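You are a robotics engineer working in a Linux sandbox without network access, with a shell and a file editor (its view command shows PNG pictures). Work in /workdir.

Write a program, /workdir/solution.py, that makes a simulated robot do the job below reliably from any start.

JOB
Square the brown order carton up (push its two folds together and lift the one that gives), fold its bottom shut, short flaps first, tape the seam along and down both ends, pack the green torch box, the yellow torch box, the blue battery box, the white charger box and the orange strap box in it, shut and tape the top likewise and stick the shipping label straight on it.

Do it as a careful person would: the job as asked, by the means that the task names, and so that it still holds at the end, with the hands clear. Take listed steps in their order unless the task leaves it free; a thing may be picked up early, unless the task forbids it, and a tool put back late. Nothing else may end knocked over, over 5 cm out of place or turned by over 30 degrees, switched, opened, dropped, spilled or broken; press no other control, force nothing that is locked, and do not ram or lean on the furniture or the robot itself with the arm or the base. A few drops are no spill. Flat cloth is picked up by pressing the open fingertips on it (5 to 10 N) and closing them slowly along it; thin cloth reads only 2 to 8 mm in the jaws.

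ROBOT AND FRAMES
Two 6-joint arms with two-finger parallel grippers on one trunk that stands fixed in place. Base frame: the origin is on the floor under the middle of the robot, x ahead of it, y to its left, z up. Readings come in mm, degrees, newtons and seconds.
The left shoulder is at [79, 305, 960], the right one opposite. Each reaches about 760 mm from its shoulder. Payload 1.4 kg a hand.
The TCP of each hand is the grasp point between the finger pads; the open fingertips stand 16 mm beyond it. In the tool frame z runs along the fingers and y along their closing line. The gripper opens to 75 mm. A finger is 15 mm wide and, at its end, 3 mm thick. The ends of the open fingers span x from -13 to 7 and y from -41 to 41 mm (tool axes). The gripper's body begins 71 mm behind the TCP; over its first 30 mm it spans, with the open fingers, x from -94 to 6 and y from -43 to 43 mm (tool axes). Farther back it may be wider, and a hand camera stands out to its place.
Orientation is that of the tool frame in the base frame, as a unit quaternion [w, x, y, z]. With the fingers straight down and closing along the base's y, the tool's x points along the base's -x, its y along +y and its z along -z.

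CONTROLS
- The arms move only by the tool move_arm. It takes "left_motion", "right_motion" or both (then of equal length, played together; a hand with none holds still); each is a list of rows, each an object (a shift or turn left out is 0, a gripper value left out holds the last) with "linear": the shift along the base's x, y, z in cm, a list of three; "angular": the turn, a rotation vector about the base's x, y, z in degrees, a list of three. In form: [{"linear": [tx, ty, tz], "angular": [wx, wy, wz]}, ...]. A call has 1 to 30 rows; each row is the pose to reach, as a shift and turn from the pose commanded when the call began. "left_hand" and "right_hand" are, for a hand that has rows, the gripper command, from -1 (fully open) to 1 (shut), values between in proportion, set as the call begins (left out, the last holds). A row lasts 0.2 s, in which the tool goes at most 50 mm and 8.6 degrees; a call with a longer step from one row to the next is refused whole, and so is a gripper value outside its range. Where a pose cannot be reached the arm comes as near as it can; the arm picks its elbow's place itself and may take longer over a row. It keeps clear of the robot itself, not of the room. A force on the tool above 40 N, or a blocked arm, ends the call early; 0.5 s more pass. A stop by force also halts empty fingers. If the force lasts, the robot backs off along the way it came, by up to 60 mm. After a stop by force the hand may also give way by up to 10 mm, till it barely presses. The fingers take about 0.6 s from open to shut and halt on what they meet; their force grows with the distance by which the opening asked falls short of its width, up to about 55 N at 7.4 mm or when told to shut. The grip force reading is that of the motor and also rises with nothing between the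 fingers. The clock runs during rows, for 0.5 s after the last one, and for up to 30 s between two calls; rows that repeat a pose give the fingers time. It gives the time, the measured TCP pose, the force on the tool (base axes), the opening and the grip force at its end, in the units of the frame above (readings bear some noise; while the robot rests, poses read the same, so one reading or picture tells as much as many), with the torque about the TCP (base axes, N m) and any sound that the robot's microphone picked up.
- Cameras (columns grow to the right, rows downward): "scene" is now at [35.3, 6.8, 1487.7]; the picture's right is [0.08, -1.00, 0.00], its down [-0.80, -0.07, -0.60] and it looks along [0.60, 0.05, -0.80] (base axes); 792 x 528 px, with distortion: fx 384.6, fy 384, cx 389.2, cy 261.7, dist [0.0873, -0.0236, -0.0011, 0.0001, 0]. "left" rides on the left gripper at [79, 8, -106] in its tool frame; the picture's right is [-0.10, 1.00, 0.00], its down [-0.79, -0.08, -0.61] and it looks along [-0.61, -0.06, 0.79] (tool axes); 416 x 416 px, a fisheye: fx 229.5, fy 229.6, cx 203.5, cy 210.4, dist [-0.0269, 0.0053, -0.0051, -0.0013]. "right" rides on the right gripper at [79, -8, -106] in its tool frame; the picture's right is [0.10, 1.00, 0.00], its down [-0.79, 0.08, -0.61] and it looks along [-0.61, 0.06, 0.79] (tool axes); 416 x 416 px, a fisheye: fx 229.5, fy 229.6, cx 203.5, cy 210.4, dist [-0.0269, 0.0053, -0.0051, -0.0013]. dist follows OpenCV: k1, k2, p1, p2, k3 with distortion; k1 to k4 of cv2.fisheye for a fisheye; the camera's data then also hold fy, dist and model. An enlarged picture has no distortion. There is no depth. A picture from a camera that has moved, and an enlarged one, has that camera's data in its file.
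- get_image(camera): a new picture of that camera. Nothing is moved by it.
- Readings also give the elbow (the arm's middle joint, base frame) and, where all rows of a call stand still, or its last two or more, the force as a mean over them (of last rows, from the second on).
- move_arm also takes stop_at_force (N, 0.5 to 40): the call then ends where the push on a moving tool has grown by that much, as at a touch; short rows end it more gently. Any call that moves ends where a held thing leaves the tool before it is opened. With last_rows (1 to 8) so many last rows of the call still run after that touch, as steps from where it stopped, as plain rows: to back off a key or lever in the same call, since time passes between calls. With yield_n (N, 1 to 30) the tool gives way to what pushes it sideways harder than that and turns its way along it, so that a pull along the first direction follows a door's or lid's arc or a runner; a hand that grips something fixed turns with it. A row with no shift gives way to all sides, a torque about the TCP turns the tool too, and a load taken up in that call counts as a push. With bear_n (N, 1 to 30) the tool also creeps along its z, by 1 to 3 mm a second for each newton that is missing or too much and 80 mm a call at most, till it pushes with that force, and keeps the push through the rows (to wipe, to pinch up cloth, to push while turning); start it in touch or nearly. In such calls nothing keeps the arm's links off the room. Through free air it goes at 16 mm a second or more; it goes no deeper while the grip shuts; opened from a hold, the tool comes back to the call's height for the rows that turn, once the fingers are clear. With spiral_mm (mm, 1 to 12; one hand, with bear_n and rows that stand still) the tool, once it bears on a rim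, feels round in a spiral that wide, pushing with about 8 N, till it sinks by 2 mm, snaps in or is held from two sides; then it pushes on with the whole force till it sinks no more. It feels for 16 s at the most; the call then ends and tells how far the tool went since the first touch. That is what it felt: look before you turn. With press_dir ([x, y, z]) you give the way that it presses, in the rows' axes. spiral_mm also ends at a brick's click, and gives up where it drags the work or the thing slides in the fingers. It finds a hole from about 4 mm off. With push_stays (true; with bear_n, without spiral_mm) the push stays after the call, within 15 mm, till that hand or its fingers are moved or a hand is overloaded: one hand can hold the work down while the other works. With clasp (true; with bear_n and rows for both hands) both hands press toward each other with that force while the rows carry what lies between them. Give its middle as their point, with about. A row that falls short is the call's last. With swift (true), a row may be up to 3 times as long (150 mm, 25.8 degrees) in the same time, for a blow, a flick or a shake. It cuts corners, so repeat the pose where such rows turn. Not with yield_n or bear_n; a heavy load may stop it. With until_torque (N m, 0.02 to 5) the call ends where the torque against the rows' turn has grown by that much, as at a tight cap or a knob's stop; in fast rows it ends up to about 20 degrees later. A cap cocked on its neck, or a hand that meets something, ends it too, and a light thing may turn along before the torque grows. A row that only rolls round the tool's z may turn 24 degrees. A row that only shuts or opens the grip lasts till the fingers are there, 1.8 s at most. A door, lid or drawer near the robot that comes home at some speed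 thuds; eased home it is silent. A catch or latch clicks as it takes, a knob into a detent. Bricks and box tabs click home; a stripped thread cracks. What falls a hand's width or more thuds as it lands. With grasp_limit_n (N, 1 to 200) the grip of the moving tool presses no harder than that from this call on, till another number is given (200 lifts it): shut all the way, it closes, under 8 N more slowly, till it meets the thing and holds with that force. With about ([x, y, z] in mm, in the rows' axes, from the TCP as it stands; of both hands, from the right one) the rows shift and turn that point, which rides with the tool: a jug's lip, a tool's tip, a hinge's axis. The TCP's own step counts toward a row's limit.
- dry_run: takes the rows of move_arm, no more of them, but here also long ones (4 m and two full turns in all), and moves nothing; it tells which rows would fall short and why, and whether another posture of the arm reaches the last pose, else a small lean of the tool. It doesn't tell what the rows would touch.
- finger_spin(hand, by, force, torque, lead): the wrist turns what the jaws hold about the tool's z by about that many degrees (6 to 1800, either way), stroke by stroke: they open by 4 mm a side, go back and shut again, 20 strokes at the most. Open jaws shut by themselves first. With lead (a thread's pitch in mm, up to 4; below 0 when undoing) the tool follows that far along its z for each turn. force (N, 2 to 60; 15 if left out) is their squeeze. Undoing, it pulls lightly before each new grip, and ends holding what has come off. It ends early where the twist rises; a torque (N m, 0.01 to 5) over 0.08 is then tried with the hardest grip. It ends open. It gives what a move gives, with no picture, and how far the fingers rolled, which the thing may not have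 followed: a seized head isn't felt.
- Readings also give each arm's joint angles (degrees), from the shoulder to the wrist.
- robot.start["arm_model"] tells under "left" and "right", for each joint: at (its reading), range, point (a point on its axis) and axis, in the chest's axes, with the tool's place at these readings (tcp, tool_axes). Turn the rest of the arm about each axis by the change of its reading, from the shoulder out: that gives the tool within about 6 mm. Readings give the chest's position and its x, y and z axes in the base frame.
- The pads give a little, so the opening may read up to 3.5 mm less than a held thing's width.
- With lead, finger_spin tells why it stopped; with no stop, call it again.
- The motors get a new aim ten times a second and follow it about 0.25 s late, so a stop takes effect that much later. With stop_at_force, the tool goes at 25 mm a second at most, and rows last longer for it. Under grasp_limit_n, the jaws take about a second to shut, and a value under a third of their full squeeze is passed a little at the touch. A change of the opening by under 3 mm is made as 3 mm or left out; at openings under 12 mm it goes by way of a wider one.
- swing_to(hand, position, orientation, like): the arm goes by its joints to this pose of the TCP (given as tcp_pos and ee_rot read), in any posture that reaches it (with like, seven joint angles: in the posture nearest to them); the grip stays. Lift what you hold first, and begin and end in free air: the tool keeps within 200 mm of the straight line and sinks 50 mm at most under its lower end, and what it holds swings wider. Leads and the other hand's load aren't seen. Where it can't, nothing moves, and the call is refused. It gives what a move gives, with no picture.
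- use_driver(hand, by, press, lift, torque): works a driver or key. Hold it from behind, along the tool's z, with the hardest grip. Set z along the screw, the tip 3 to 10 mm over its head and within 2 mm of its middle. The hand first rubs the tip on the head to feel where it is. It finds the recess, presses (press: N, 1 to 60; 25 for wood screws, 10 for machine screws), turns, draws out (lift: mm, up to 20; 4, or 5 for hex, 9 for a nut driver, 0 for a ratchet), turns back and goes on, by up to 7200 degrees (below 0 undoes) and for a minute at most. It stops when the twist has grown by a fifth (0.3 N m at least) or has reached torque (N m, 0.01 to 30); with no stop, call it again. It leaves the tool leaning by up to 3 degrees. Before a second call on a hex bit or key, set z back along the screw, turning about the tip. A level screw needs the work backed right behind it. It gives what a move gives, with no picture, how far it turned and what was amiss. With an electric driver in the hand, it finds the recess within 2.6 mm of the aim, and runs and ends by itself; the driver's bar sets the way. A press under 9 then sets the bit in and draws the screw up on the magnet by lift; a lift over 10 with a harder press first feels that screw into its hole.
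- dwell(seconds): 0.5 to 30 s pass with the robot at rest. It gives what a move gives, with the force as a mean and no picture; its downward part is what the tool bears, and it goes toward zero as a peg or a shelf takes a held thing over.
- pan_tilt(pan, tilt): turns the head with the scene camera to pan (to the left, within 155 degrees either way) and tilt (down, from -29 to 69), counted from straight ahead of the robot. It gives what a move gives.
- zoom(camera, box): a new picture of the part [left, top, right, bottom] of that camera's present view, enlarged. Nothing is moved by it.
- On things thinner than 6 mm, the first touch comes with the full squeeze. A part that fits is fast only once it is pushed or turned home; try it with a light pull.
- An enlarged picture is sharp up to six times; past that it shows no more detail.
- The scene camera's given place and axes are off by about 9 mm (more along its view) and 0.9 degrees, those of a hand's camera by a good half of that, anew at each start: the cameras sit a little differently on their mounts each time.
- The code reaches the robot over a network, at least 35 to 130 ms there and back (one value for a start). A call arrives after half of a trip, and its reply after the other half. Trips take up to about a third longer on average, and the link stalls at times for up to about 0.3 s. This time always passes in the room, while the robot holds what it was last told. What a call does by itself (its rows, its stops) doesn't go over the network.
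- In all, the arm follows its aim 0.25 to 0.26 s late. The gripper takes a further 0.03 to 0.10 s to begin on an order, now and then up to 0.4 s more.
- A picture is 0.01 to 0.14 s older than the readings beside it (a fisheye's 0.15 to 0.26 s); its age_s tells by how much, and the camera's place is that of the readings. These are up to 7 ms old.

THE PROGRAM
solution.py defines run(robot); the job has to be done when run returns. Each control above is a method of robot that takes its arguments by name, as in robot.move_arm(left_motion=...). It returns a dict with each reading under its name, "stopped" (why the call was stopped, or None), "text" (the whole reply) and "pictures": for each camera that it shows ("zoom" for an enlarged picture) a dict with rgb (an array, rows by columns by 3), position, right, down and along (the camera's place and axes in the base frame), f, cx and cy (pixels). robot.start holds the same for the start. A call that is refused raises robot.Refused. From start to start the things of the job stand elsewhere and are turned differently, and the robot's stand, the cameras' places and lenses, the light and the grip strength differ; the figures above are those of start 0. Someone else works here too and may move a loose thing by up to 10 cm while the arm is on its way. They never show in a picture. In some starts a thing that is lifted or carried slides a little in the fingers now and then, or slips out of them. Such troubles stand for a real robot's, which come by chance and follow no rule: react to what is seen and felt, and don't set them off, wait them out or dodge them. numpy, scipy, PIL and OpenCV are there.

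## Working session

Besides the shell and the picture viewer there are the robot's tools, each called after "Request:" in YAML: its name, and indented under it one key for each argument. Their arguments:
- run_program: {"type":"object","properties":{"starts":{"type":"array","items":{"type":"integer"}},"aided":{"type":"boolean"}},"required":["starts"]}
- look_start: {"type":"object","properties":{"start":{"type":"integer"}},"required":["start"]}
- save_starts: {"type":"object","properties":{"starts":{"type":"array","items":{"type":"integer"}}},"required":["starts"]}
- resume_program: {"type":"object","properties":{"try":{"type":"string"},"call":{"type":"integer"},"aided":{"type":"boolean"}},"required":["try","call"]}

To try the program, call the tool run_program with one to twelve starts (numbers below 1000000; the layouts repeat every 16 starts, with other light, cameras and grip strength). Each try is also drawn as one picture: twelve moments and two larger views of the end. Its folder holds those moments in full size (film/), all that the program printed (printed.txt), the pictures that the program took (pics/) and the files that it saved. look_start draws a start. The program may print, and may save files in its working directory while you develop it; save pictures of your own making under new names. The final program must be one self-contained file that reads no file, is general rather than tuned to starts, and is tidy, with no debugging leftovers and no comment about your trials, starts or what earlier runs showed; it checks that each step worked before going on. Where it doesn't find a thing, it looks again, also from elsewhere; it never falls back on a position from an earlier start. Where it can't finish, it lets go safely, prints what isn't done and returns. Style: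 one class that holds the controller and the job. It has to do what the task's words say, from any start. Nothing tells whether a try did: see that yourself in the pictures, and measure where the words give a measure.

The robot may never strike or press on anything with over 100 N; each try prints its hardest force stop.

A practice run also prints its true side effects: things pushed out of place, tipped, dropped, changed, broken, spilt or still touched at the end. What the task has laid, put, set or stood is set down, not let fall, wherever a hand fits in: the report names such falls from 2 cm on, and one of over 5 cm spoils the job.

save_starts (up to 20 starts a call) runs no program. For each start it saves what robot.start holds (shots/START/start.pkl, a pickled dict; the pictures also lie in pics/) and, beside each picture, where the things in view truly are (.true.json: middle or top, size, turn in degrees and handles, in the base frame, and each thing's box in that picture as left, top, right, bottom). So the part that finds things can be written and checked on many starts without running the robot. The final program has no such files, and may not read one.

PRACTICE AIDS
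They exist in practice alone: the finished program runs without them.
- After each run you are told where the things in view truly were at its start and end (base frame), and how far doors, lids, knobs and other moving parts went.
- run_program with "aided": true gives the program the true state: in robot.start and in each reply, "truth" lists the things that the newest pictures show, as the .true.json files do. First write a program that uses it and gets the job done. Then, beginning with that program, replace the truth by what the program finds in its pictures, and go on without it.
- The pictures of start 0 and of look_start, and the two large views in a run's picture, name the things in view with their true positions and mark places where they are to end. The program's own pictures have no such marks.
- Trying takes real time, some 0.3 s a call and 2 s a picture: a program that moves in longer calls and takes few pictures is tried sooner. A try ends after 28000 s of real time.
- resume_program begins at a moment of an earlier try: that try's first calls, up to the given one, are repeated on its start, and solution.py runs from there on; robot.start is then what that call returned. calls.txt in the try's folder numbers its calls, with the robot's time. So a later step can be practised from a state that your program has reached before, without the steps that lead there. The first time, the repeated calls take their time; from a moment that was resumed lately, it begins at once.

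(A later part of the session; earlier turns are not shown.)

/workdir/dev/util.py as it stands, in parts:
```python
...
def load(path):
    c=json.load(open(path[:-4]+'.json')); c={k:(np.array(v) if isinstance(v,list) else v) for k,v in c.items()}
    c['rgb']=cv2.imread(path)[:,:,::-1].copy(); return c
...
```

```bash
cd /workdir; for s in 1017 1026 1016 1029; do echo == $s; grep -n -E "INSIDE|DROP|GAVE|could not|cannot|Trouble" runs/166_start$s/log.txt | cut -c1-300; done
```

```text
== 1017
401:#257 DROP green [410.3  41.  998.6]
404:#258 Trouble ('test drop') _enter:2431<set_in:2064<pack_box:2108
414:#265 INSIDE green (array([  1. , -15.2,  28. ]), 1) g [ 14.5   3.6 776. ] y0 t0
418:#267 INSIDE green (array([  1.5, -15.1,  28. ]), 1) g [ 14.5   3.6 776. ] y0 t0
469:#311 DROP yellow [361.6  41.2 998.2]
472:#312 Trouble ('test drop') _enter:2431<set_in:2064<pack_box:2108
482:#319 INSIDE yellow (array([ 2.1, -1.1, 28. ]), 2) g [ 57.5  -3.4 775. ] y1 t0 y [  0.5   5.6 776. ] y1 t0
486:#321 INSIDE yellow (array([ 2.1, -2.6, 28. ]), 3) g [ 57.5  -3.4 775. ] y1 t0 y [  0.5   5.6 776. ] y1 t0
499:#332 INSIDE yellow (array([ 2.3, -0. , 28. ]), 2) g [ 57.5  -3.4 775. ] y1 t0 y [ -0.5   5.6 775. ] y1 t0
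512:#343 INSIDE yellow (array([ 2.4,  0.6, 28. ]), 2) g [ 57.5  -3.4 775. ] y1 t0 y [ -1.5   5.6 775. ] y1 t0
525:#354 INSIDE yellow (array([ 3.2,  2.4, 28. ]), 2) g [ 57.5  -3.4 775. ] y1 t0 y [ -3.5   6.6 775. ] y1 t0
538:#365 INSIDE yellow (array([ 3.2,  3.2, 28. ]), 2) g [ 57.5  -3.4 775. ] y1 t0 y [ -3.5   6.6 775. ] y1 t0
551:#376 INSIDE yellow (array([ 3. ,  3.8, 28. ]), 2) g [ 57.5  -3.4 775. ] y1 t0 y [ -4.5   6.6 775. ] y1 t0
564:#387 INSIDE yellow (array([ 2.9,  4.8, 28. ]), 2) g [ 57.5  -3.4 775. ] y1 t0 y [ -5.5   6.6 775. ] y1 t0
574:#396 Trouble ('the yellow box cannot be found or taken up again') fish_out:2020<pack_box:2105
584:#403 INSIDE yellow (array([ 2.8,  5.1, 28. ]), 2) g [ 57.5  -3.4 775. ] y1 t0 y [ -5.5   6.6 775. ] y1 t0
588:#405 INSIDE yellow (array([ 3. ,  5.1, 28. ]), 2) g [ 57.5  -3.4 775. ] y1 t0 y [ -5.5   6.6 775. ] y1 t0
601:#416 INSIDE yellow (array([ 2.7,  5.6, 28. ]), 2) g [ 57.5  -3.4 775. ] y1 t0 y [ -6.5   6.6 775. ] y1 t0
614:#427 INSIDE yellow (array([ 2.6,  6.4, 28. ]), 2) g [ 57.5  -3.4 775. ] y1 t0 y [ -6.5   6.6 775. ] y1 t0
627:#438 INSIDE yellow (array([ 2.6,  7.1, 28. ]), 2) g [ 57.5  -3.4 775. ] y1 t0 y [ -7.5   6.6 775. ] y1 t0
640:#449 INSIDE yellow (array([ 2.9,  7.6, 28. ]), 2) g [ 57.5  -3.4 775. ] y1 t0 y [ -8.5   6.6 775. ] y1 t0
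653:#460 INSIDE yellow (array([ 3. ,  8.2, 28. ]), 2) g [ 57.5  -3.4 775. ] y1 t0 y [ -8.5   6.6 775. ] y1 t0
666:#471 INSIDE yellow (array([ 3.4,  9.1, 28. ]), 2) g [ 57.5  -3.4 775. ] y1 t0 y [ -9.5   6.6 775. ] y1 t0
676:#480 Trouble ('the yellow box cannot be found or taken up again') fish_out:2020<pack_box:2105
677:#480 GAVE UP pack the yellow box
698:#496 DROP blue [520.7 227.6 992.4]
701:#497 Trouble ('test drop') _enter:2431<set_in:2064<pack_box:2117
736:#527 Trouble ('something is in the way in the carton') set_in:2073<pack_box:2117
773:#559 Trouble ('something is in the way in the carton') set_in:2073<pack_box:2117
774:#559 GAVE UP pack the blue box
814:#591 DROP white [490.4 356.8 918.5]
817:#592 Trouble ('test drop') _enter:2431<set_in:2064<pack_box:2117
852:#622 Trouble ('something is in the way in the carton') set_in:2073<pack_box:2117
889:#654 Trouble ('something is in the way in the carton') set_in:2073<pack_box:2117
890:#654 GAVE UP pack the white box
915:#674 DROP orange [452.5 390.2 928.9]
918:#675 Trouble ('test drop') _enter:2431<set_in:2064<pack_box:2117
978:#728 Trouble ('something is in the way in the carton') set_in:2073<pack_box:2117
1020:#765 Trouble ('something is in the way in the carton') set_in:2073<pack_box:2117
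1021:#765 GAVE UP pack the orange box
== 1026
392:#253 DROP green [412.  134.3 997.7]
395:#254 Trouble ('test drop') _enter:2431<set_in:2064<pack_box:2108
405:#261 INSIDE green (array([ -2.4, -21.4,  28. ]), -11) g [ 20.5  -1.  776. ] y-12 t0
409:#263 INSIDE green (array([ -2.6, -21.9,  28. ]), -11) g [ 20.5  -1.  776. ] y-12 t0
466:#311 DROP yellow [405.3 138.3 999. ]
468:#312 Trouble ('test drop') _enter:2431<set_in:2064<pack_box:2108
478:#319 INSIDE yellow None g [ 59.5  -3.4 775. ] y0 t0 y [-52.5   1.6 776. ] y-3 t90
498:#345 INSIDE yellow None g [ 59.5  -3.4 775. ] y0 t0 y [-52.5   1.6 776. ] y-3 t90
511:#356 INSIDE yellow None g [ 59.5  -3.4 775. ] y0 t0 y [-55.5   1.6 776. ] y-3 t90
524:#367 INSIDE yellow None g [ 58.5  -3.4 775. ] y0 t0 y [-58.5   1.6 775. ] y-2 t90
537:#378 INSIDE yellow (array([-1.9,  0.3, 28. ]), -3) g [ 58.5  -3.4 775. ] y0 t0 y [ -1.5   0.6 775. ] y-2 t0
550:#389 INSIDE yellow (array([-1. ,  1.5, 28. ]), -2) g [ 58.5  -3.4 775. ] y0 t0 y [ -3.5   1.6 775. ] y-2 t0
563:#400 INSIDE yellow (array([-0.3,  3.1, 28. ]), -2) g [ 58.5  -3.4 775. ] y0 t0 y [ -4.5   2.6 775. ] y-2 t0
576:#411 INSIDE yellow (array([ 0.5,  4.7, 28. ]), -2) g [ 58.5  -3.4 775. ] y0 t0 y [ -6.5   2.6 775. ] y-2 t0
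586:#420 Trouble ('the yellow box cannot be found or taken up again') fish_out:2020<pack_box:2105
596:#427 INSIDE yellow (array([ 1.1,  6.7, 28. ]), -1) g [ 58.5  -3.4 775. ] y0 t0 y [ -7.5   3.6 775. ] y-2 t0
600:#429 INSIDE yellow (array([ 1.2,  6.8, 28. ]), -1) g [ 58.5  -3.4 775. ] y0 t0 y [ -7.5   3.6 775. ] y-2 t0
613:#440 INSIDE yellow (array([ 1.2,  7.1, 28. ]), -1) g [ 58.5  -3.4 775. ] y0 t0 y [ -8.5   3.6 775. ] y-2 t0
626:#451 INSIDE yellow (array([ 1.3,  9. , 28. ]), -1) g [ 58.5  -3.4 775. ] y0 t0 y [ -9.5   3.6 775. ] y-2 t0
639:#462 INSIDE yellow (array([ 1.6,  8.5, 28. ]), -1) g [ 58.5  -3.4 775. ] y0 t0 y [ -9.5   3.6 775. ] y-2 t0
652:#473 INSIDE yellow (array([ 1.6,  9.6, 28. ]), -1) g [ 58.5  -3.4 775. ] y0 t0 y [-10.5   3.6 775. ] y-2 t0
665:#484 INSIDE yellow (array([ 1.5,  9.5, 28. ]), -1) g [ 58.5  -3.4 775. ] y0 t0 y [-10.5   3.6 775. ] y-2 t0
678:#495 INSIDE yellow (array([ 1.4,  9.7, 28. ]), -1) g [ 58.5  -3.4 775. ] y0 t0 y [-10.5   3.6 775. ] y-2 t0
688:#504 Trouble ('the yellow box cannot be found or taken up again') fish_out:2020<pack_box:2105
689:#504 GAVE UP pack the yellow box
710:#520 DROP blue [566.  341.1 949.2]
713:#521 Trouble ('test drop') _enter:2431<set_in:2064<pack_box:2117
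748:#551 Trouble ('something is in the way in the carton') set_in:2073<pack_box:2117
785:#583 Trouble ('something is in the way in the carton') set_in:2073<pack_box:2117
786:#583 GAVE UP pack the blue box
811:#603 DROP white [563.2 470.7 919.7]
814:#604 Trouble ('test drop') _enter:2431<set_in:2064<pack_box:2117
849:#634 Trouble ('something is in the way in the carton') set_in:2073<pack_box:2117
886:#666 Trouble ('something is in the way in the carton') set_in:2073<pack_box:2117
887:#666 GAVE UP pack the white box
971:#736 DROP orange [567.  430.9 901.2]
973:#737 Trouble ('test drop') _enter:2431<set_in:2064<pack_box:2117
1011:#770 Trouble ('something is in the way in the carton') set_in:2073<pack_box:2117
1053:#808 Trouble ('something is in the way in the carton') set_in:2073<pack_box:2117
1054:#808 GAVE UP pack the orange box
== 1016
468:#297 DROP green [421.2  77.3 996.5]
471:#298 Trouble ('test drop') _enter:2431<set_in:2064<pack_box:2108
481:#305 INSIDE green (array([ 10.5, -46.2,  28. ]), -1) g [ 48.5  11.6 775. ] y-1 t0
485:#307 INSIDE green (array([ 11.1, -45.6,  28. ]), -1) g [ 48.5  11.6 775. ] y-1 t0
498:#318 INSIDE green (array([  9.9, -47.1,  28. ]), -1) g [ 49.5  10.6 775. ] y-1 t0
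511:#329 INSIDE green (array([  9.9, -49.1,  28. ]), -1) g [ 51.5  10.6 775. ] y-1 t0
524:#340 INSIDE green (array([10.9,  5.3, 28. ]), 0) g [ -5.5  10.6 775. ] y-1 t90
533:#351 Trouble ('stopped in row 5 (left hand): the held thing left the tool; the commanded pose is now the measured one') lift_box:1962<fish_out:2015<pack_box:2105
543:#358 INSIDE green (array([10.2, -1.1, 28. ]), 2) g [  1.5   9.6 775. ] y1 t90
547:#360 INSIDE green (array([10.1, -1.1, 28. ]), 2) g [  1.5   9.6 775. ] y1 t90
598:#404 DROP yellow [374.4  79.7 996.6]
601:#405 Trouble ('test drop') _enter:2431<set_in:2064<pack_box:2108
611:#412 INSIDE yellow (array([ 7.4,  1.1, 28. ]), 2) g [ 59.5  -3.4 775. ] y2 t90 y [  0.5   7.6 775. ] y2 t0
615:#414 INSIDE yellow (array([ 7.5,  1. , 28. ]), 2) g [ 59.5  -3.4 775. ] y2 t90 y [  0.5   7.6 775. ] y2 t0
628:#425 INSIDE yellow (array([ 6.9,  3.2, 28. ]), 2) g [ 59.5  -3.4 775. ] y2 t90 y [ -1.5   6.6 775. ] y2 t0
641:#436 INSIDE yellow (array([ 6.9,  3.9, 28. ]), 2) g [ 59.5  -3.4 775. ] y2 t90 y [ -2.5   6.6 775. ] y2 t0
654:#447 INSIDE yellow (array([ 6.9,  4. , 28. ]), 2) g [ 59.5  -3.4 775. ] y2 t90 y [ -2.5   6.6 775. ] y2 t0
667:#458 INSIDE yellow (array([ 6.9,  4.9, 28. ]), 2) g [ 59.5  -3.4 775. ] y2 t90 y [ -3.5   6.6 775. ] y2 t0
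680:#469 INSIDE yellow (array([ 7. ,  5.4, 28. ]), 2) g [ 59.5  -3.4 775. ] y2 t90 y [ -4.5   6.6 775. ] y2 t0
693:#480 INSIDE yellow (array([ 6.9, -9.4, 28. ]), 2) g [ 59.5  -3.4 775. ] y2 t90 y [ -5.5   6.6 775. ] y2 t0
703:#489 Trouble ('the yellow box cannot be found or taken up again') fish_out:2020<pack_box:2105
713:#496 INSIDE yellow (array([ 3.2, 16.7, 28. ]), 2) g [ 59.5  -3.4 775. ] y2 t90 y [-17.5   2.6 775. ] y2 t0
717:#498 INSIDE yellow (array([ 3.4, 16.6, 28. ]), 1) g [ 59.5  -3.4 775. ] y2 t90 y [-17.5   2.6 775. ] y2 t0
769:#543 DROP blue [533.1 298.6 973.6]
772:#544 Trouble ('test drop') _enter:2431<set_in:2064<pack_box:2117
824:#586 DROP white [482.1 321.4 961.8]
827:#587 Trouble ('test drop') _enter:2431<set_in:2064<pack_box:2117
879:#629 DROP orange [496.7 267.  997.1]
882:#630 Trouble ('test drop') _enter:2431<set_in:2064<pack_box:2117
== 1029
407:#259 DROP green [394.6  77.3 997.2]
410:#260 Trouble ('test drop') _enter:2431<set_in:2064<pack_box:2108
420:#267 INSIDE green (array([  4.2, -22.3,  28. ]), 11) g [ 24.5   5.  775. ] y12 t0
424:#269 INSIDE green (array([  4.1, -22.2,  28. ]), 11) g [ 24.5   5.  775. ] y12 t0
475:#314 DROP yellow [379.5  55.2 999.1]
478:#315 Trouble ('test drop') _enter:2431<set_in:2064<pack_box:2108
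488:#322 INSIDE yellow (array([-14.7,  -5.6,  28. ]), 0) g [ 61.5  -0.4 775. ] y0 t0 y [  5.5 -13.4 775. ] y0 t0
492:#324 INSIDE yellow (array([-14.3,  -5.7,  28. ]), 0) g [ 61.5  -0.4 775. ] y0 t0 y [  5.5 -13.4 775. ] y0 t0
505:#335 INSIDE yellow (array([-14.6,  -5.7,  28. ]), 0) g [ 61.5  -0.4 775. ] y0 t0 y [  5.5 -13.4 775. ] y0 t0
518:#346 INSIDE yellow (array([-14.4,  -6.8,  28. ]), 0) g [ 61.5  -0.4 775. ] y0 t0 y [  5.5 -13.4 775. ] y0 t0
531:#357 INSIDE yellow (array([-14.4,  -5.7,  28. ]), 0) g [ 61.5  -0.4 775. ] y0 t0 y [  5.5 -13.4 775. ] y0 t0
544:#368 INSIDE yellow (array([-14. ,  -4.2,  28. ]), 0) g [ 61.5  -0.4 775. ] y0 t0 y [  3.5 -12.4 775. ] y0 t0
557:#379 INSIDE yellow (array([-13.9,  -4.2,  28. ]), 0) g [ 61.5  -0.4 775. ] y0 t0 y [  3.5 -12.4 775. ] y0 t0
570:#390 INSIDE yellow (array([-10.2,   2.2,  28. ]), 2) g [ 61.5  -0.4 775. ] y0 t0 y [ -2.5  -8.4 775. ] y1 t0
580:#399 Trouble ('the yellow box cannot be found or taken up again') fish_out:2020<pack_box:2105
590:#406 INSIDE yellow (array([-8.8,  4.7, 28. ]), 1) g [ 61.5  -0.4 775. ] y0 t0 y [ -4.5  -7.4 775. ] y1 t0
594:#408 INSIDE yellow (array([-8.8,  4.7, 28. ]), 2) g [ 61.5  -0.4 775. ] y0 t0 y [ -4.5  -7.4 775. ] y1 t0
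607:#419 INSIDE yellow (array([-7.2,  7.4, 28. ]), 1) g [ 61.5  -0.4 775. ] y0 t0 y [ -7.5  -5.4 775. ] y1 t0
620:#430 INSIDE yellow (array([-5.2, 11.4, 28. ]), 2) g [ 61.5  -0.4 775. ] y0 t0 y [-11.5  -3.4 775. ] y1 t0
672:#475 DROP blue [480.2 339.3 944.4]
675:#476 Trouble ('test drop') _enter:2431<set_in:2064<pack_box:2117
724:#515 DROP white [436.  295.4 929.9]
727:#516 Trouble ('test drop') _enter:2431<set_in:2064<pack_box:2117
739:#524 Trouble ('the white box is out of reach') slide_box:1925<take_box:1978<pack_box:2112
749:#530 Trouble ('the white box is out of reach') slide_box:1925<take_box:1978<pack_box:2112
750:#530 GAVE UP pack the white box
771:#546 DROP orange [425.3 345.5 929.1]
774:#547 Trouble ('test drop') _enter:2431<set_in:2064<pack_box:2117
```

```bash
cd /workdir; sed -n 724,750p runs/166_start1029/log.txt | cut -c1-260; cat dev/picn.py | head -30; cat dev/off.py | head -40; grep -n "GOODS\b\|^WIDTH\|^LENGTH\|^DEPTH\|^FLAP\|^CARD" src/a_base.py | head; grep -n "def patches" -A22 src/a_base.py
```

```text
#515 DROP white [436.  295.4 929.9]
#516 ! grip:747<_enter:2431 ['heard: thud']
#516 grip:747<_enter:2431 l p [436.1 295.6 930.1] lag [ 0.8 -1.2  1.4] F [1.  0.  0.4] w 74.5 q [ 1 26 83 65 98 33]
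#516 Trouble ('test drop') _enter:2431<set_in:2064<pack_box:2117
#517 back_off:849<let_go:2259 l p [436.  296.3 930.3] lag [ 0.1 -0.7 -0.2] F [3.8 0.  1.6] w 74.5 q [ 0 26 83 65 98 33]
#518 back_off:849<let_go:2259 r p [ 115.3 -566.9 1048.6] lag [0. 0. 0.] F [-0.4 -0.1  1. ] w 74.8 q [-75   0  88  80  90 -20]
#519 travel:840<park:852 l p [ 113.9  567.6 1048. ] lag [ 2.1 -0.8  0.9] F [0.7 0.3 1.1] w 74.5 q [-75   0  88  80  90 -20]
#520 get_image overview:869<succeeds:2273 (([470.0, 62.0, 790.0], -89.0, 90), '')
#520 STEP 10 pack the white box t=1009
#521 zoom close_up:885<locate:938 (([470.0, 62.0, 790.0], -89.0, 90), '')
#522 zoom close_up:885<guesses:926 (([470.0, 62.0, 790.0], -89.0, 90), '')
#523 zoom close_up:885<locate:938 (([470.0, 62.0, 790.0], -89.0, 90), '')
#523 see_box white [199.1  44.2 757. ] err [-229.9 -249.8    0. ] -29.6
#524 zoom close_up:885<locate:938 (([470.0, 62.0, 790.0], -89.0, 90), '')
#524 see_box white [199.   49.6 757. ] err [-230.  -244.4    0. ] -29.5
#524 Trouble ('the white box is out of reach') slide_box:1925<take_box:1978<pack_box:2112
#525 back_off:849<let_go:2259 l p [ 113.2  567.4 1047.7] lag [0.7 0.2 0.3] F [0.  0.6 0.8] w 74.5 q [-75   0  89  79  90 -20]
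#526 back_off:849<let_go:2259 r p [ 115.2 -566.9 1048.6] lag [0.1 0.  0. ] F [ 0.2 -0.3  0.4] w 74.8 q [-75   0  88  80  90 -20]
#527 travel:840<park:852 l p [ 115.   566.9 1048.6] lag [0.9 0.  0.3] F [-0.5  0.6  1.6] w 74.5 q [-75   0  88  80  90 -20]
#528 get_image overview:869<succeeds:2273 (([470.0, 62.0, 790.0], -89.0, 90), '')
#528 STEP 10 pack the white box t=1014
#529 zoom close_up:885<locate:938 (([470.0, 62.0, 790.0], -89.0, 90), '')
#529 see_box white [199.3  44.2 757. ] err [-229.7 -249.8    0. ] -29.2
#530 zoom close_up:885<locate:938 (([470.0, 62.0, 790.0], -89.0, 90), '')
#530 see_box white [199.3  44.1 757. ] err [-229.7 -249.9    0. ] -29.4
#530 Trouble ('the white box is out of reach') slide_box:1925<take_box:1978<pack_box:2112
#530 GAVE UP pack the white box
import sys,glob,re,os
def pics_of(run):
    """call number -> picture file, for zoom and get_image calls"""
    d=glob.glob('/workdir/runs/%s*'%run)[0]; calls=[int(m.group(1)) for l in open(d+'/log.txt') for m in [re.match(r'#(\d+) (zoom|get_image)',l)] if m]
    files=[f for f in sorted(glob.glob(d+'/pics/*.png'),key=lambda f:int(os.path.basename(f).split('_')[0])) if not os.path.basename(f).startswith('000')]
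    if 'KEEP=False' in open(d+'/solution.py').read(): files=files[:-1]
    return dict(zip(calls[::-1],files[::-1]))
if __name__=='__main__':
    # picn.py cols width [crop=l,t,r,b] run:call ...
    import cv2,numpy as np
    cols,w=int(sys.argv[1]),int(sys.argv[2]); a=sys.argv[3:]; crop=None
    if a[0].startswith('crop'): crop=[int(x) for x in a.pop(0)[5:].split(',')]
    ims=[]
    for x in a:
        r,ns=x.split(':'); P=pics_of(r)
        for n in ns.split(','):
            n=min(k for k in P if k>=int(n)); im=cv2.imread(P[n])
            if crop: im=im[crop[1]:crop[3],crop[0]:crop[2]]
            im=cv2.resize(im,(w,w*2//3 if not crop and im.shape[0]<im.shape[1] else w*im.shape[0]//im.shape[1]),interpolation=cv2.INTER_AREA if w<im.shape[1] else cv2.INTER_CUBIC); cv2.putText(im,'%s #%d'%(r,n),(3,14),0,.45,(0,255,255),1); ims.append(im)
    ims+=[0*ims[0]]*(-len(ims)%cols); cv2.imwrite('/workdir/tmp/s.png',np.vstack([np.hstack(ims[i:i+cols]) for i in range(0,len(ims),cols)]))
# offline: state + picture of a call
import sys,glob,pickle,json,re,os
sys.path.insert(0,'/workdir/dev')
from build import source
exec(source())
np.set_printoptions(precision=2,suppress=True,linewidth=200)
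from picn import pics_of
def load(run,call):
    c=CartonPacker.__new__(CartonPacker); vars(c).update(pickle.load(open('/workdir/runs/%s/state_%d.pkl'%(run,call),'rb'))); return c

def view_of(run,call,c):
    f=pics_of(run)[call]; j=json.load(open(f[:-3]+'json')); v={k:np.array(x) if isinstance(x,list) else x for k,x in j.items()}
    v['rgb']=cv2.imread(f)[...,::-1].copy(); return remounted(v,c.mount)
import time
class Fake:
    """ideal arms: they reach every row"""
    class Refused(Exception): pass
    def __init__(s):
        s.T={h:forward(h,PARKED) for h in HANDS}; s.w={h:0. for h in HANDS}; s.hook=None; s.clock=0.; s.start=s.reply()
    def reply(s):
        r=dict(stopped=None,text='',clock=s.clock)
        for h in HANDS:
            x,y,z,w=Rotation.from_matrix(s.T[h][:3,:3]).as_quat(); r.update({h+'_tcp_pos':s.T[h][:3,3].copy(),h+'_ee_rot':[w,x,y,z],h+'_grip_width':s.w[h],h+'_joint angles':[0]*7,h+'_ft_force':[0,0,0]})
        return r
    def move_arm(s,**k):
        A=dict(s.T); hands=[h for h in HANDS if h+'_motion' in k]
        for h in hands:
            if h+'_hand' in k: s.w[h]=(1-k[h+'_hand'])*37.5
        for i in range(len(k[hands[0]+'_motion'])):
            for h in hands:
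                row=k[h+'_motion'][i]; s.T[h]=pose(A[h][:3,3]+10*np.array(row['linear']),from_rotvec(row['angular'])@A[h][:3,:3])
            s.clock+=.2
            if s.hook: s.hook(hands)
        s.clock+=.5; return s.reply()
    def __getattr__(s,n): return lambda **k:s.reply()
36:LENGTH, WIDTH, DEPTH, FLAP, CARD = 250.0, 180.0, 96.5, 90.0, 3.5
41:GOODS = {'green': (172.0, 56.0, 56.0), 'yellow': (172.0, 56.0, 56.0), 'blue': (72.0, 40.0, 22.0),
43:TORCHES, SMALL_GOODS = ('green', 'yellow'), ('blue', 'white', 'orange')
605:def patches(view, score, height, size):
606-    """Middles of the largest patches of a colour over the table, joined across gaps of a given size."""
607-    joined = cv2.morphologyEx((score > 0.3).astype(np.uint8), cv2.MORPH_CLOSE, np.ones((size, size)))
608-    _, _, stats, middles = cv2.connectedComponentsWithStats(joined)
609-    order = 1 + np.argsort(-stats[1:, cv2.CC_STAT_AREA])
610-    points = on_plane(view, middles[order[stats[order, cv2.CC_STAT_AREA] > 25]], height)
611-    return points[(points[:, 0] > 120) & (points[:, 0] < 1000) & (np.abs(points[:, 1]) < 800)][:10]
612-
613-
```

```bash
cd /workdir; python3 dev/picn.py 2 560 166_start1029:520,521,522,523
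```

```text
(no output)
```

View /workdir/tmp/s.png

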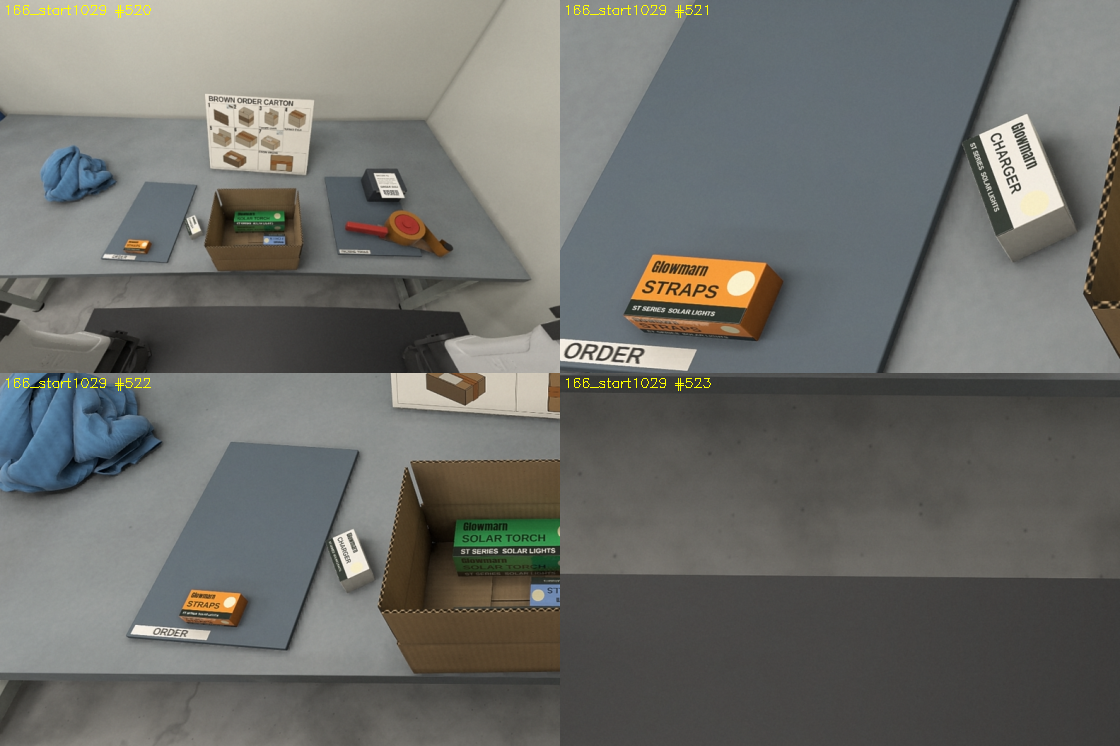

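```bash
cd /workdir; python3 - <<'E'
import glob,json
m={}
for f in glob.glob('shots/*/pics/*scene*.true.json')+glob.glob('shots/*/*scene*.true.json'):
    j=json.load(open(f)); j=j if isinstance(j,list) else j.get('things',j)
    for t in j:
        p=t.get('middle') or t.get('top')
        if p: m.setdefault(t['name'],[]).append(p[0])
for k,v in m.items(): print(k,len(v),round(min(v)),round(max(v)))
E
sed -n 25,60p src/a_base.py; grep -n "def at_tip" -A6 src/a_base.py; grep -n "def loaded" -A12 src/a_base.py;  grep -n "def box_grip" -A8 src/a_base.py; grep -n "def hand_beads" -A22 src/a_base.py
```

```text
brown order carton inside 56 295 487
JOINT_LOW = np.array([-148.0, -88.0, 2.0, -88.0, 2.0, -118.0])
JOINT_HIGH = np.array([173.0, 118.0, 175.0, 88.0, 178.0, 118.0])
JOINT_STIFFNESS = np.array([80.0, 80.0, 80.0, 10.0, 10.0, 10.0])  # N m per radian
PARKED = np.array([-75.0, 0.0, 88.0, 80.0, 90.0, -20.0])
ALOFT = np.array([-25.0, -10.0, 55.0, 60.0, 90.0, 0.0])
WRIST_TO_TCP = np.array([44.0, 0.0, 166.3])
FULL_OPENING = 75.0
LOAD_SAG = {'left': 10.0, 'right': 38.0}  # how far a box, and the tape gun, hang below their commanded places
LONGEST_LAG = 100.0  # an arm that stays much farther behind its command counts as blocked

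# The carton, between its creases
LENGTH, WIDTH, DEPTH, FLAP, CARD = 250.0, 180.0, 96.5, 90.0, 3.5
OPEN, SHUT = (0.0,) * 4, (90.0,) * 4  # angles of the near, far, left and right flap
SPLAYED, BENT, HALF_SHUT = (-2.0, -2.0, 0.0, 0.0), (-2.0, -2.0, 40.0, 40.0), (55.0, 55.0, 85.0, 85.0)
ASTRIDE_SEAM = 60.0  # the jaws' opening with a finger on each long flap

GOODS = {'green': (172.0, 56.0, 56.0), 'yellow': (172.0, 56.0, 56.0), 'blue': (72.0, 40.0, 22.0),
         'white': (70.0, 40.0, 34.0), 'orange': (66.0, 36.0, 24.0)}
TORCHES, SMALL_GOODS = ('green', 'yellow'), ('blue', 'white', 'orange')
BOX_SQUEEZE = 14.0  # a full squeeze would crush a box

# The label, and its profiles from the pinched end on: distance from its middle and height
LABEL_SIZE = (114.0, 76.0)
LABEL_HEIGHT = BOARD_TOP + 75.0
PINCH_DEPTH = 14.0
FLAT = ((-57, 0), (57, 0))
LANDED = ((-57, 9), (-35, 3), (-5, 0), (57, 0))
LANDING = ((-56, 29), (-22, 15), (18, 4), (55, 0))

# The tape gun, in a frame at its middle with x toward the roller and z up as it lies
GUN_HEIGHT = BOARD_TOP + 29.0
GUN_WEIGHT = 4.5
GUN_CENTROID = np.array([12.0, 0.0, 0.0])
ROLLER = np.array([141.5, -50.5, 0.0])
AT_WALL = LENGTH / 2 + CARD + 12.0  # how far the roller's axis is from the carton's middle on an end wall
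TAIL = 64.0  # how far the roller goes down an end wall
294:def at_tip(tip, R, x=-3.0, y=0.0):
295-    """Tool pose that has the given point of its fingertips at tip."""
296-    return pose(tip - R @ vec(x, y, 16), R)
297-
298-
299-# ---------------------------------------------------------------- the things
300-
252:def loaded(hand, T, *pushes):
253-    """The pose to command so that the soft arm rests at T while it exerts each (force, point)."""
254-    q, margin = solve(hand, T)
255-    if margin < -5:
256-        return T
257-    torques = sum(jacobian(hand, q, point) @ force for force, point in pushes)
258-    return forward(hand, q + np.degrees(torques / JOINT_STIFFNESS))
259-
260-
261-def within_reach(hand, T, axis):
262-    """The pose, turned about an axis through the TCP by as little as brings it within reach."""
263-    poses = pose(T[:3, 3], rot(axis, np.arange(0, 40, 2)) @ T[:3, :3])
264-    return poses[np.minimum(solve(hand, poses)[1], 6).argmax()]
371:def box_grip(size, offset=0.0, lean=0.0, tilt=0.0):
372-    """The tool's pose in the frame of a box that it holds by its sides, offset from the box's middle."""
373-    length, _, height = size
374-    top = pose((-offset, 0, height / 2), rot(X, tilt))
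375-    depth = 28 + 0.45 * abs(tilt) if length > 100 else 11
376-    return top @ at_tip(-depth * Z, rot(Y, lean) @ frame(-Z, X))
377-
378-
379-def box_beads(size):
283:def hand_beads(hand, opening):
284-    camera = (85, 8 * SIDE[hand], -118)
285-    parts = [((-44, 0, -170), (-44, 0, -95), 31), ((-20, -20, -80), (-20, 20, -80), 27), ((-68, -20, -80), (-68, 20, -80), 27),
286-             ((-90, 0, -112), (-90, 0, -112), 22), (camera, camera, 24), ((15, 0, -118), (55, 0, -118), 14)]
287-    for side in (1, -1):
288-        for back, z, out, radius in ((-72, -55, 10, 15), (-38, -33, 6, 12), (-20, -12, 3, 8), (0, 9, 1, 6)):
289-            y = side * (opening / 2 + out)
290-            parts.append(((back, y, z), (7 - radius, y, z), radius))
291-    return strung(*parts)
292-
293-
294-def at_tip(tip, R, x=-3.0, y=0.0):
295-    """Tool pose that has the given point of its fingertips at tip."""
296-    return pose(tip - R @ vec(x, y, 16), R)
297-
298-
299-# ---------------------------------------------------------------- the things
300-
301-def carton_solids(body, shear, upper, lower):
302-    """Walls and flaps. body is at the middle of the walls, with z along the tube and y along its length."""
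303-    across, along = WIDTH / 2 * np.sin(np.radians(shear)), WIDTH / 2 * np.cos(np.radians(shear))
304-    walls = ((level(-across, along, 180, 0), LENGTH, DEPTH), (level(across, -along, 0, 0), LENGTH, DEPTH),
305-             (level(0, LENGTH / 2, shear, 0), WIDTH, DEPTH - 8), (level(0, -LENGTH / 2, shear + 180, 0), WIDTH, DEPTH - 8))
```

```bash
cd /workdir; for s in 1015 1016 1017 1018 1019 1024 1026 1028 1029 1037; do grep -n -E "force|N \(" runs/166_start$s/log.txt | grep -v "^.*lag" | cut -c1-250 | sed "s/^/$s /"; done; cat dev/build.py | head -60
```

```text
1019 633:#437 ! descend:754<close_on:1948 ['stopped in row 4 (left hand): the force on the tool passed its limit at 40 N (the readings are from after the stop); the commanded pose is now the measured one']
1019 634:#439 Trouble ('stopped in row 4 (left hand): the force on the tool passed its limit at 40 N (the readings are from after the stop); the commanded pose is now the measured one') descend:754<close_on:1948<lift_box:1956<take_box:1985<pack_box:2112
1024 741:#532 ! descend:754<close_on:1948 ['stopped in row 4 (left hand): the force on the tool passed its limit at 40 N (the readings are from after the stop); the commanded pose is now the measured one']
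1024 742:#534 Trouble ('stopped in row 4 (left hand): the force on the tool passed its limit at 40 N (the readings are from after the stop); the commanded pose is now the measured one') descend:754<close_on:1948<lift_box:1956<take_box:1985<pack_box:2112
1028 602:#427 ! descend:754<close_on:1948 ['stopped in row 5 (left hand): the force on the tool passed its limit at 40 N (the readings are from after the stop); the commanded pose is now the measured one']
1028 603:#429 Trouble ('stopped in row 5 (left hand): the force on the tool passed its limit at 40 N (the readings are from after the stop); the commanded pose is now the measured one') descend:754<close_on:1948<lift_box:1956<take_box:1985<pack_box:2112
import sys,glob,base64,os
# usage: build.py [final] | [exp=dev/x.py] [from=run:call] [until=step]
def source(): return ''.join(open(f).read() for f in sorted(glob.glob('/workdir/src/*.py')))
if __name__=='__main__':
    a=dict(x.split('=') if '=' in x else (x,1) for x in sys.argv[1:]); s=source()
    if 'final' not in a:
        st=None
        if 'from' in a:
            r,c=a['from'].split(':'); st=base64.b64encode(open(glob.glob('/workdir/runs/%s*/state_%s.pkl'%(r,c))[0],'rb').read()).decode()
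        s=s[:s.index('def run(robot)')]+'STATE=%r\nUNTIL=%r\nBEGIN=%r\nVERBOSE=%r\nKEEP=%r\nPEEK=%r\n'%(st,a.get('until'),a.get('begin'),int(a.get('v',0)),'keep' in a,a.get('peek'))+open('/workdir/dev/harness.py').read()
        if 'exp' in a: s+='\n'+open(a['exp']).read()
    compile(s,'solution','exec'); open('/workdir/solution.py','w').write(s)
```

```bash
cd /workdir; sed -n 626,636p runs/166_start1019/log.txt | cut -c1-200; echo; sed -n 733,743p runs/166_start1024/log.txt | cut -c1-200; echo; sed -n 594,604p runs/166_start1028/log.txt | cut -c1-200; f=$(ls shots/3/pics/*scene*.true.json shots/3/*scene*.true.json 2>/dev/null| head -1); head -c 900 $f
```

```text
#432 zoom close_up:885<locate:938 (([478.0, 86.0, 790.0], -92.0, 90), '')
#432 see_box blue [546.1 317.1 752.7] err [ 3.1  0.1 -4.3] -2.5
#433 travel:840<take_box:1982 l p [528.4 324.5 826. ] lag [-2.1  0.  -2.3] F [-6.7 -0.8  0.1] w 65.8 q [ -1  63  43  73  90 -22]
#434 zoom close_up:885<box_has_moved:1111 (([478.0, 86.0, 790.0], -92.0, 90), 'kbf 90 kw 90.2 fbf 90 ftf -1.1 lbf 89.7 ltf 0 lw 89.8')
#434 moved? blue False
#435 descend:751<close_on:1948 l p [527.5 324.7 806.1] lag [-1.1 -0.2 -2.4] F [ 1.6 -0.3  0.5] w 65.8 q [ -1  64  46  69  90 -22]
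#436 descend:754<close_on:1948 l p [526.1 324.  781.3] lag [-0.9  0.3 -2.9] F [-2.7 -0.6  0.3] w 65.8 q [ -1  65  51  64  90 -22]
#437 ! descend:754<close_on:1948 ['stopped in row 4 (left hand): the force on the tool passed its limit at 40 N (the readings are from after the stop); the commanded pose is now the measured one']
#439 Trouble ('stopped in row 4 (left hand): the force on the tool passed its limit at 40 N (the readings are from after the stop); the commanded pose is now the measured one') descend:754<close_on:19
#440 back_off:849<let_go:2259 l p [527.6 323.2 832.9] lag [-0.5  0.4  2.4] F [-0.4  0.5 -0.6] w 65.8 q [ -1  62  44  73  90 -22]
#441 back_off:849<let_go:2259 r p [ 115.6 -567.3 1048.7] lag [0. 0. 0.] F [0.6 0.2 0.1] w 74.9 q [-75   0  88  80  90 -20]

#526 STEP 11 pack the orange box t=1013
#527 zoom close_up:885<locate:938 (([476.0, 68.0, 790.0], -90.0, 90), '')
#527 see_box orange [385.5 400.1 756.2] err [ 5.5  1.1 -1.8] -0.1
#528 travel:840<take_box:1982 l p [381.6 420.8 829.2] lag [ 0.2 -0.  -1. ] F [ 0.  -0.2  0. ] w 62.2 q [-13  23 113  44  90 -93]
#529 zoom close_up:885<box_has_moved:1111 (([476.0, 68.0, 790.0], -90.0, 90), 'kbf 90 ktf -1 kw 89.8 fbf 90 lbf 89.7 ltf 0.9 lw 90.2')
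#529 moved? orange False
#530 descend:751<close_on:1948 l p [381.6 420.9 809. ] lag [ 0.3 -0.1 -0.8] F [0.  0.3 0.4] w 62.2 q [-13  26 114  40  90 -93]
#531 descend:754<close_on:1948 l p [382.1 420.6 785.1] lag [ 0.   0.1 -1.8] F [-0.6 -1.  -0.4] w 62.2 q [-13  29 116  35  90 -93]
#532 ! descend:754<close_on:1948 ['stopped in row 4 (left hand): the force on the tool passed its limit at 40 N (the readings are from after the stop); the commanded pose is now the measured one']
#534 Trouble ('stopped in row 4 (left hand): the force on the tool passed its limit at 40 N (the readings are from after the stop); the commanded pose is now the measured one') descend:754<close_on:19
#535 back_off:849<let_go:2259 l p [381.7 420.8 829.6] lag [1.3 0.5 3. ] F [-0.1  0.2 -0.6] w 62.2 q [-13  23 112  45  90 -93]

#421 STEP 9 pack the blue box t=799
#422 zoom close_up:885<locate:938 (([483.0, 71.0, 790.0], -91.0, 90), '')
#422 see_box blue [471.9 403.2 756.8] err [ 0.9  1.2 -2.2] 0.6
#423 travel:840<take_box:1982 l p [480.6 383.4 829.7] lag [-0.3  0.6 -1.9] F [ 3.8  2.  -1. ] w 66.0 q [-17  39  86  54  90  96]
#424 zoom close_up:885<box_has_moved:1111 (([483.0, 71.0, 790.0], -91.0, 90), 'kbf 89.9 kw 89.6 fbf 90 ftf 0.3 lbf 89.7 ltf 0 lw 90.4')
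#424 moved? blue False
#425 descend:751<close_on:1948 l p [479.7 384.2 809.9] lag [ 0.6 -0.2 -2.1] F [ 0.5 -0.5  0.2] w 66.0 q [-17  41  88  51  90  96]
#426 descend:754<close_on:1948 l p [481.8 384.7 785.6] lag [-0.9 -1.  -3. ] F [-0.5 -0.3  0.6] w 66.0 q [-17  44  89  47  90  96]
#427 ! descend:754<close_on:1948 ['stopped in row 5 (left hand): the force on the tool passed its limit at 40 N (the readings are from after the stop); the commanded pose is now the measured one']
#429 Trouble ('stopped in row 5 (left hand): the force on the tool passed its limit at 40 N (the readings are from after the stop); the commanded pose is now the measured one') descend:754<close_on:19
#430 back_off:849<let_go:2259 l p [494.4 386.5 833.3] lag [1.9 0.8 3.8] F [0.2 0.3 0. ] w 66.0 q [-17  40  85  52  89  96]
{"time_s": 0.0, "things": [{"name": "green torch box", "centre": [641.0, 411.0, 776.0], "size": [172.0, 56.0, 56.0], "yaw": -104.0, "tilt": 0, "foot_top_z": [748.0, 804.0], "box": [251, 248, 314, 288]}, {"name": "brown order carton inside", "top": [487.0, 130.0, 833.0], "size": [238.0, 168.0], "yaw": -90.0}, {"name": "yellow torch box", "centre": [554.0, 433.0, 776.0], "size": [172.0, 56.0, 56.0], "yaw": -104.0, "tilt": 0, "foot_top_z": [748.0, 804.0], "box": [230, 269, 298, 312]}, {"name": "blue battery box", "centre": [489.0, 503.0, 759.0], "size": [72.0, 40.0, 22.0], "yaw": -104.0, "tilt": 0, "foot_top_z": [748.0, 770.0], "box": [215, 298, 250, 321]}, {"name": "white charger box", "centre": [464.0, 402.0, 765.0], "size": [70.0, 40.0, 34.0], "yaw": -104.0, "tilt": 0, "foot_top_z": [748.0, 782.0], "box": [246, 306, 281, 333]}, {"name": "orange strap box", "centre": [409.0, 469.0, 760.0]
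```

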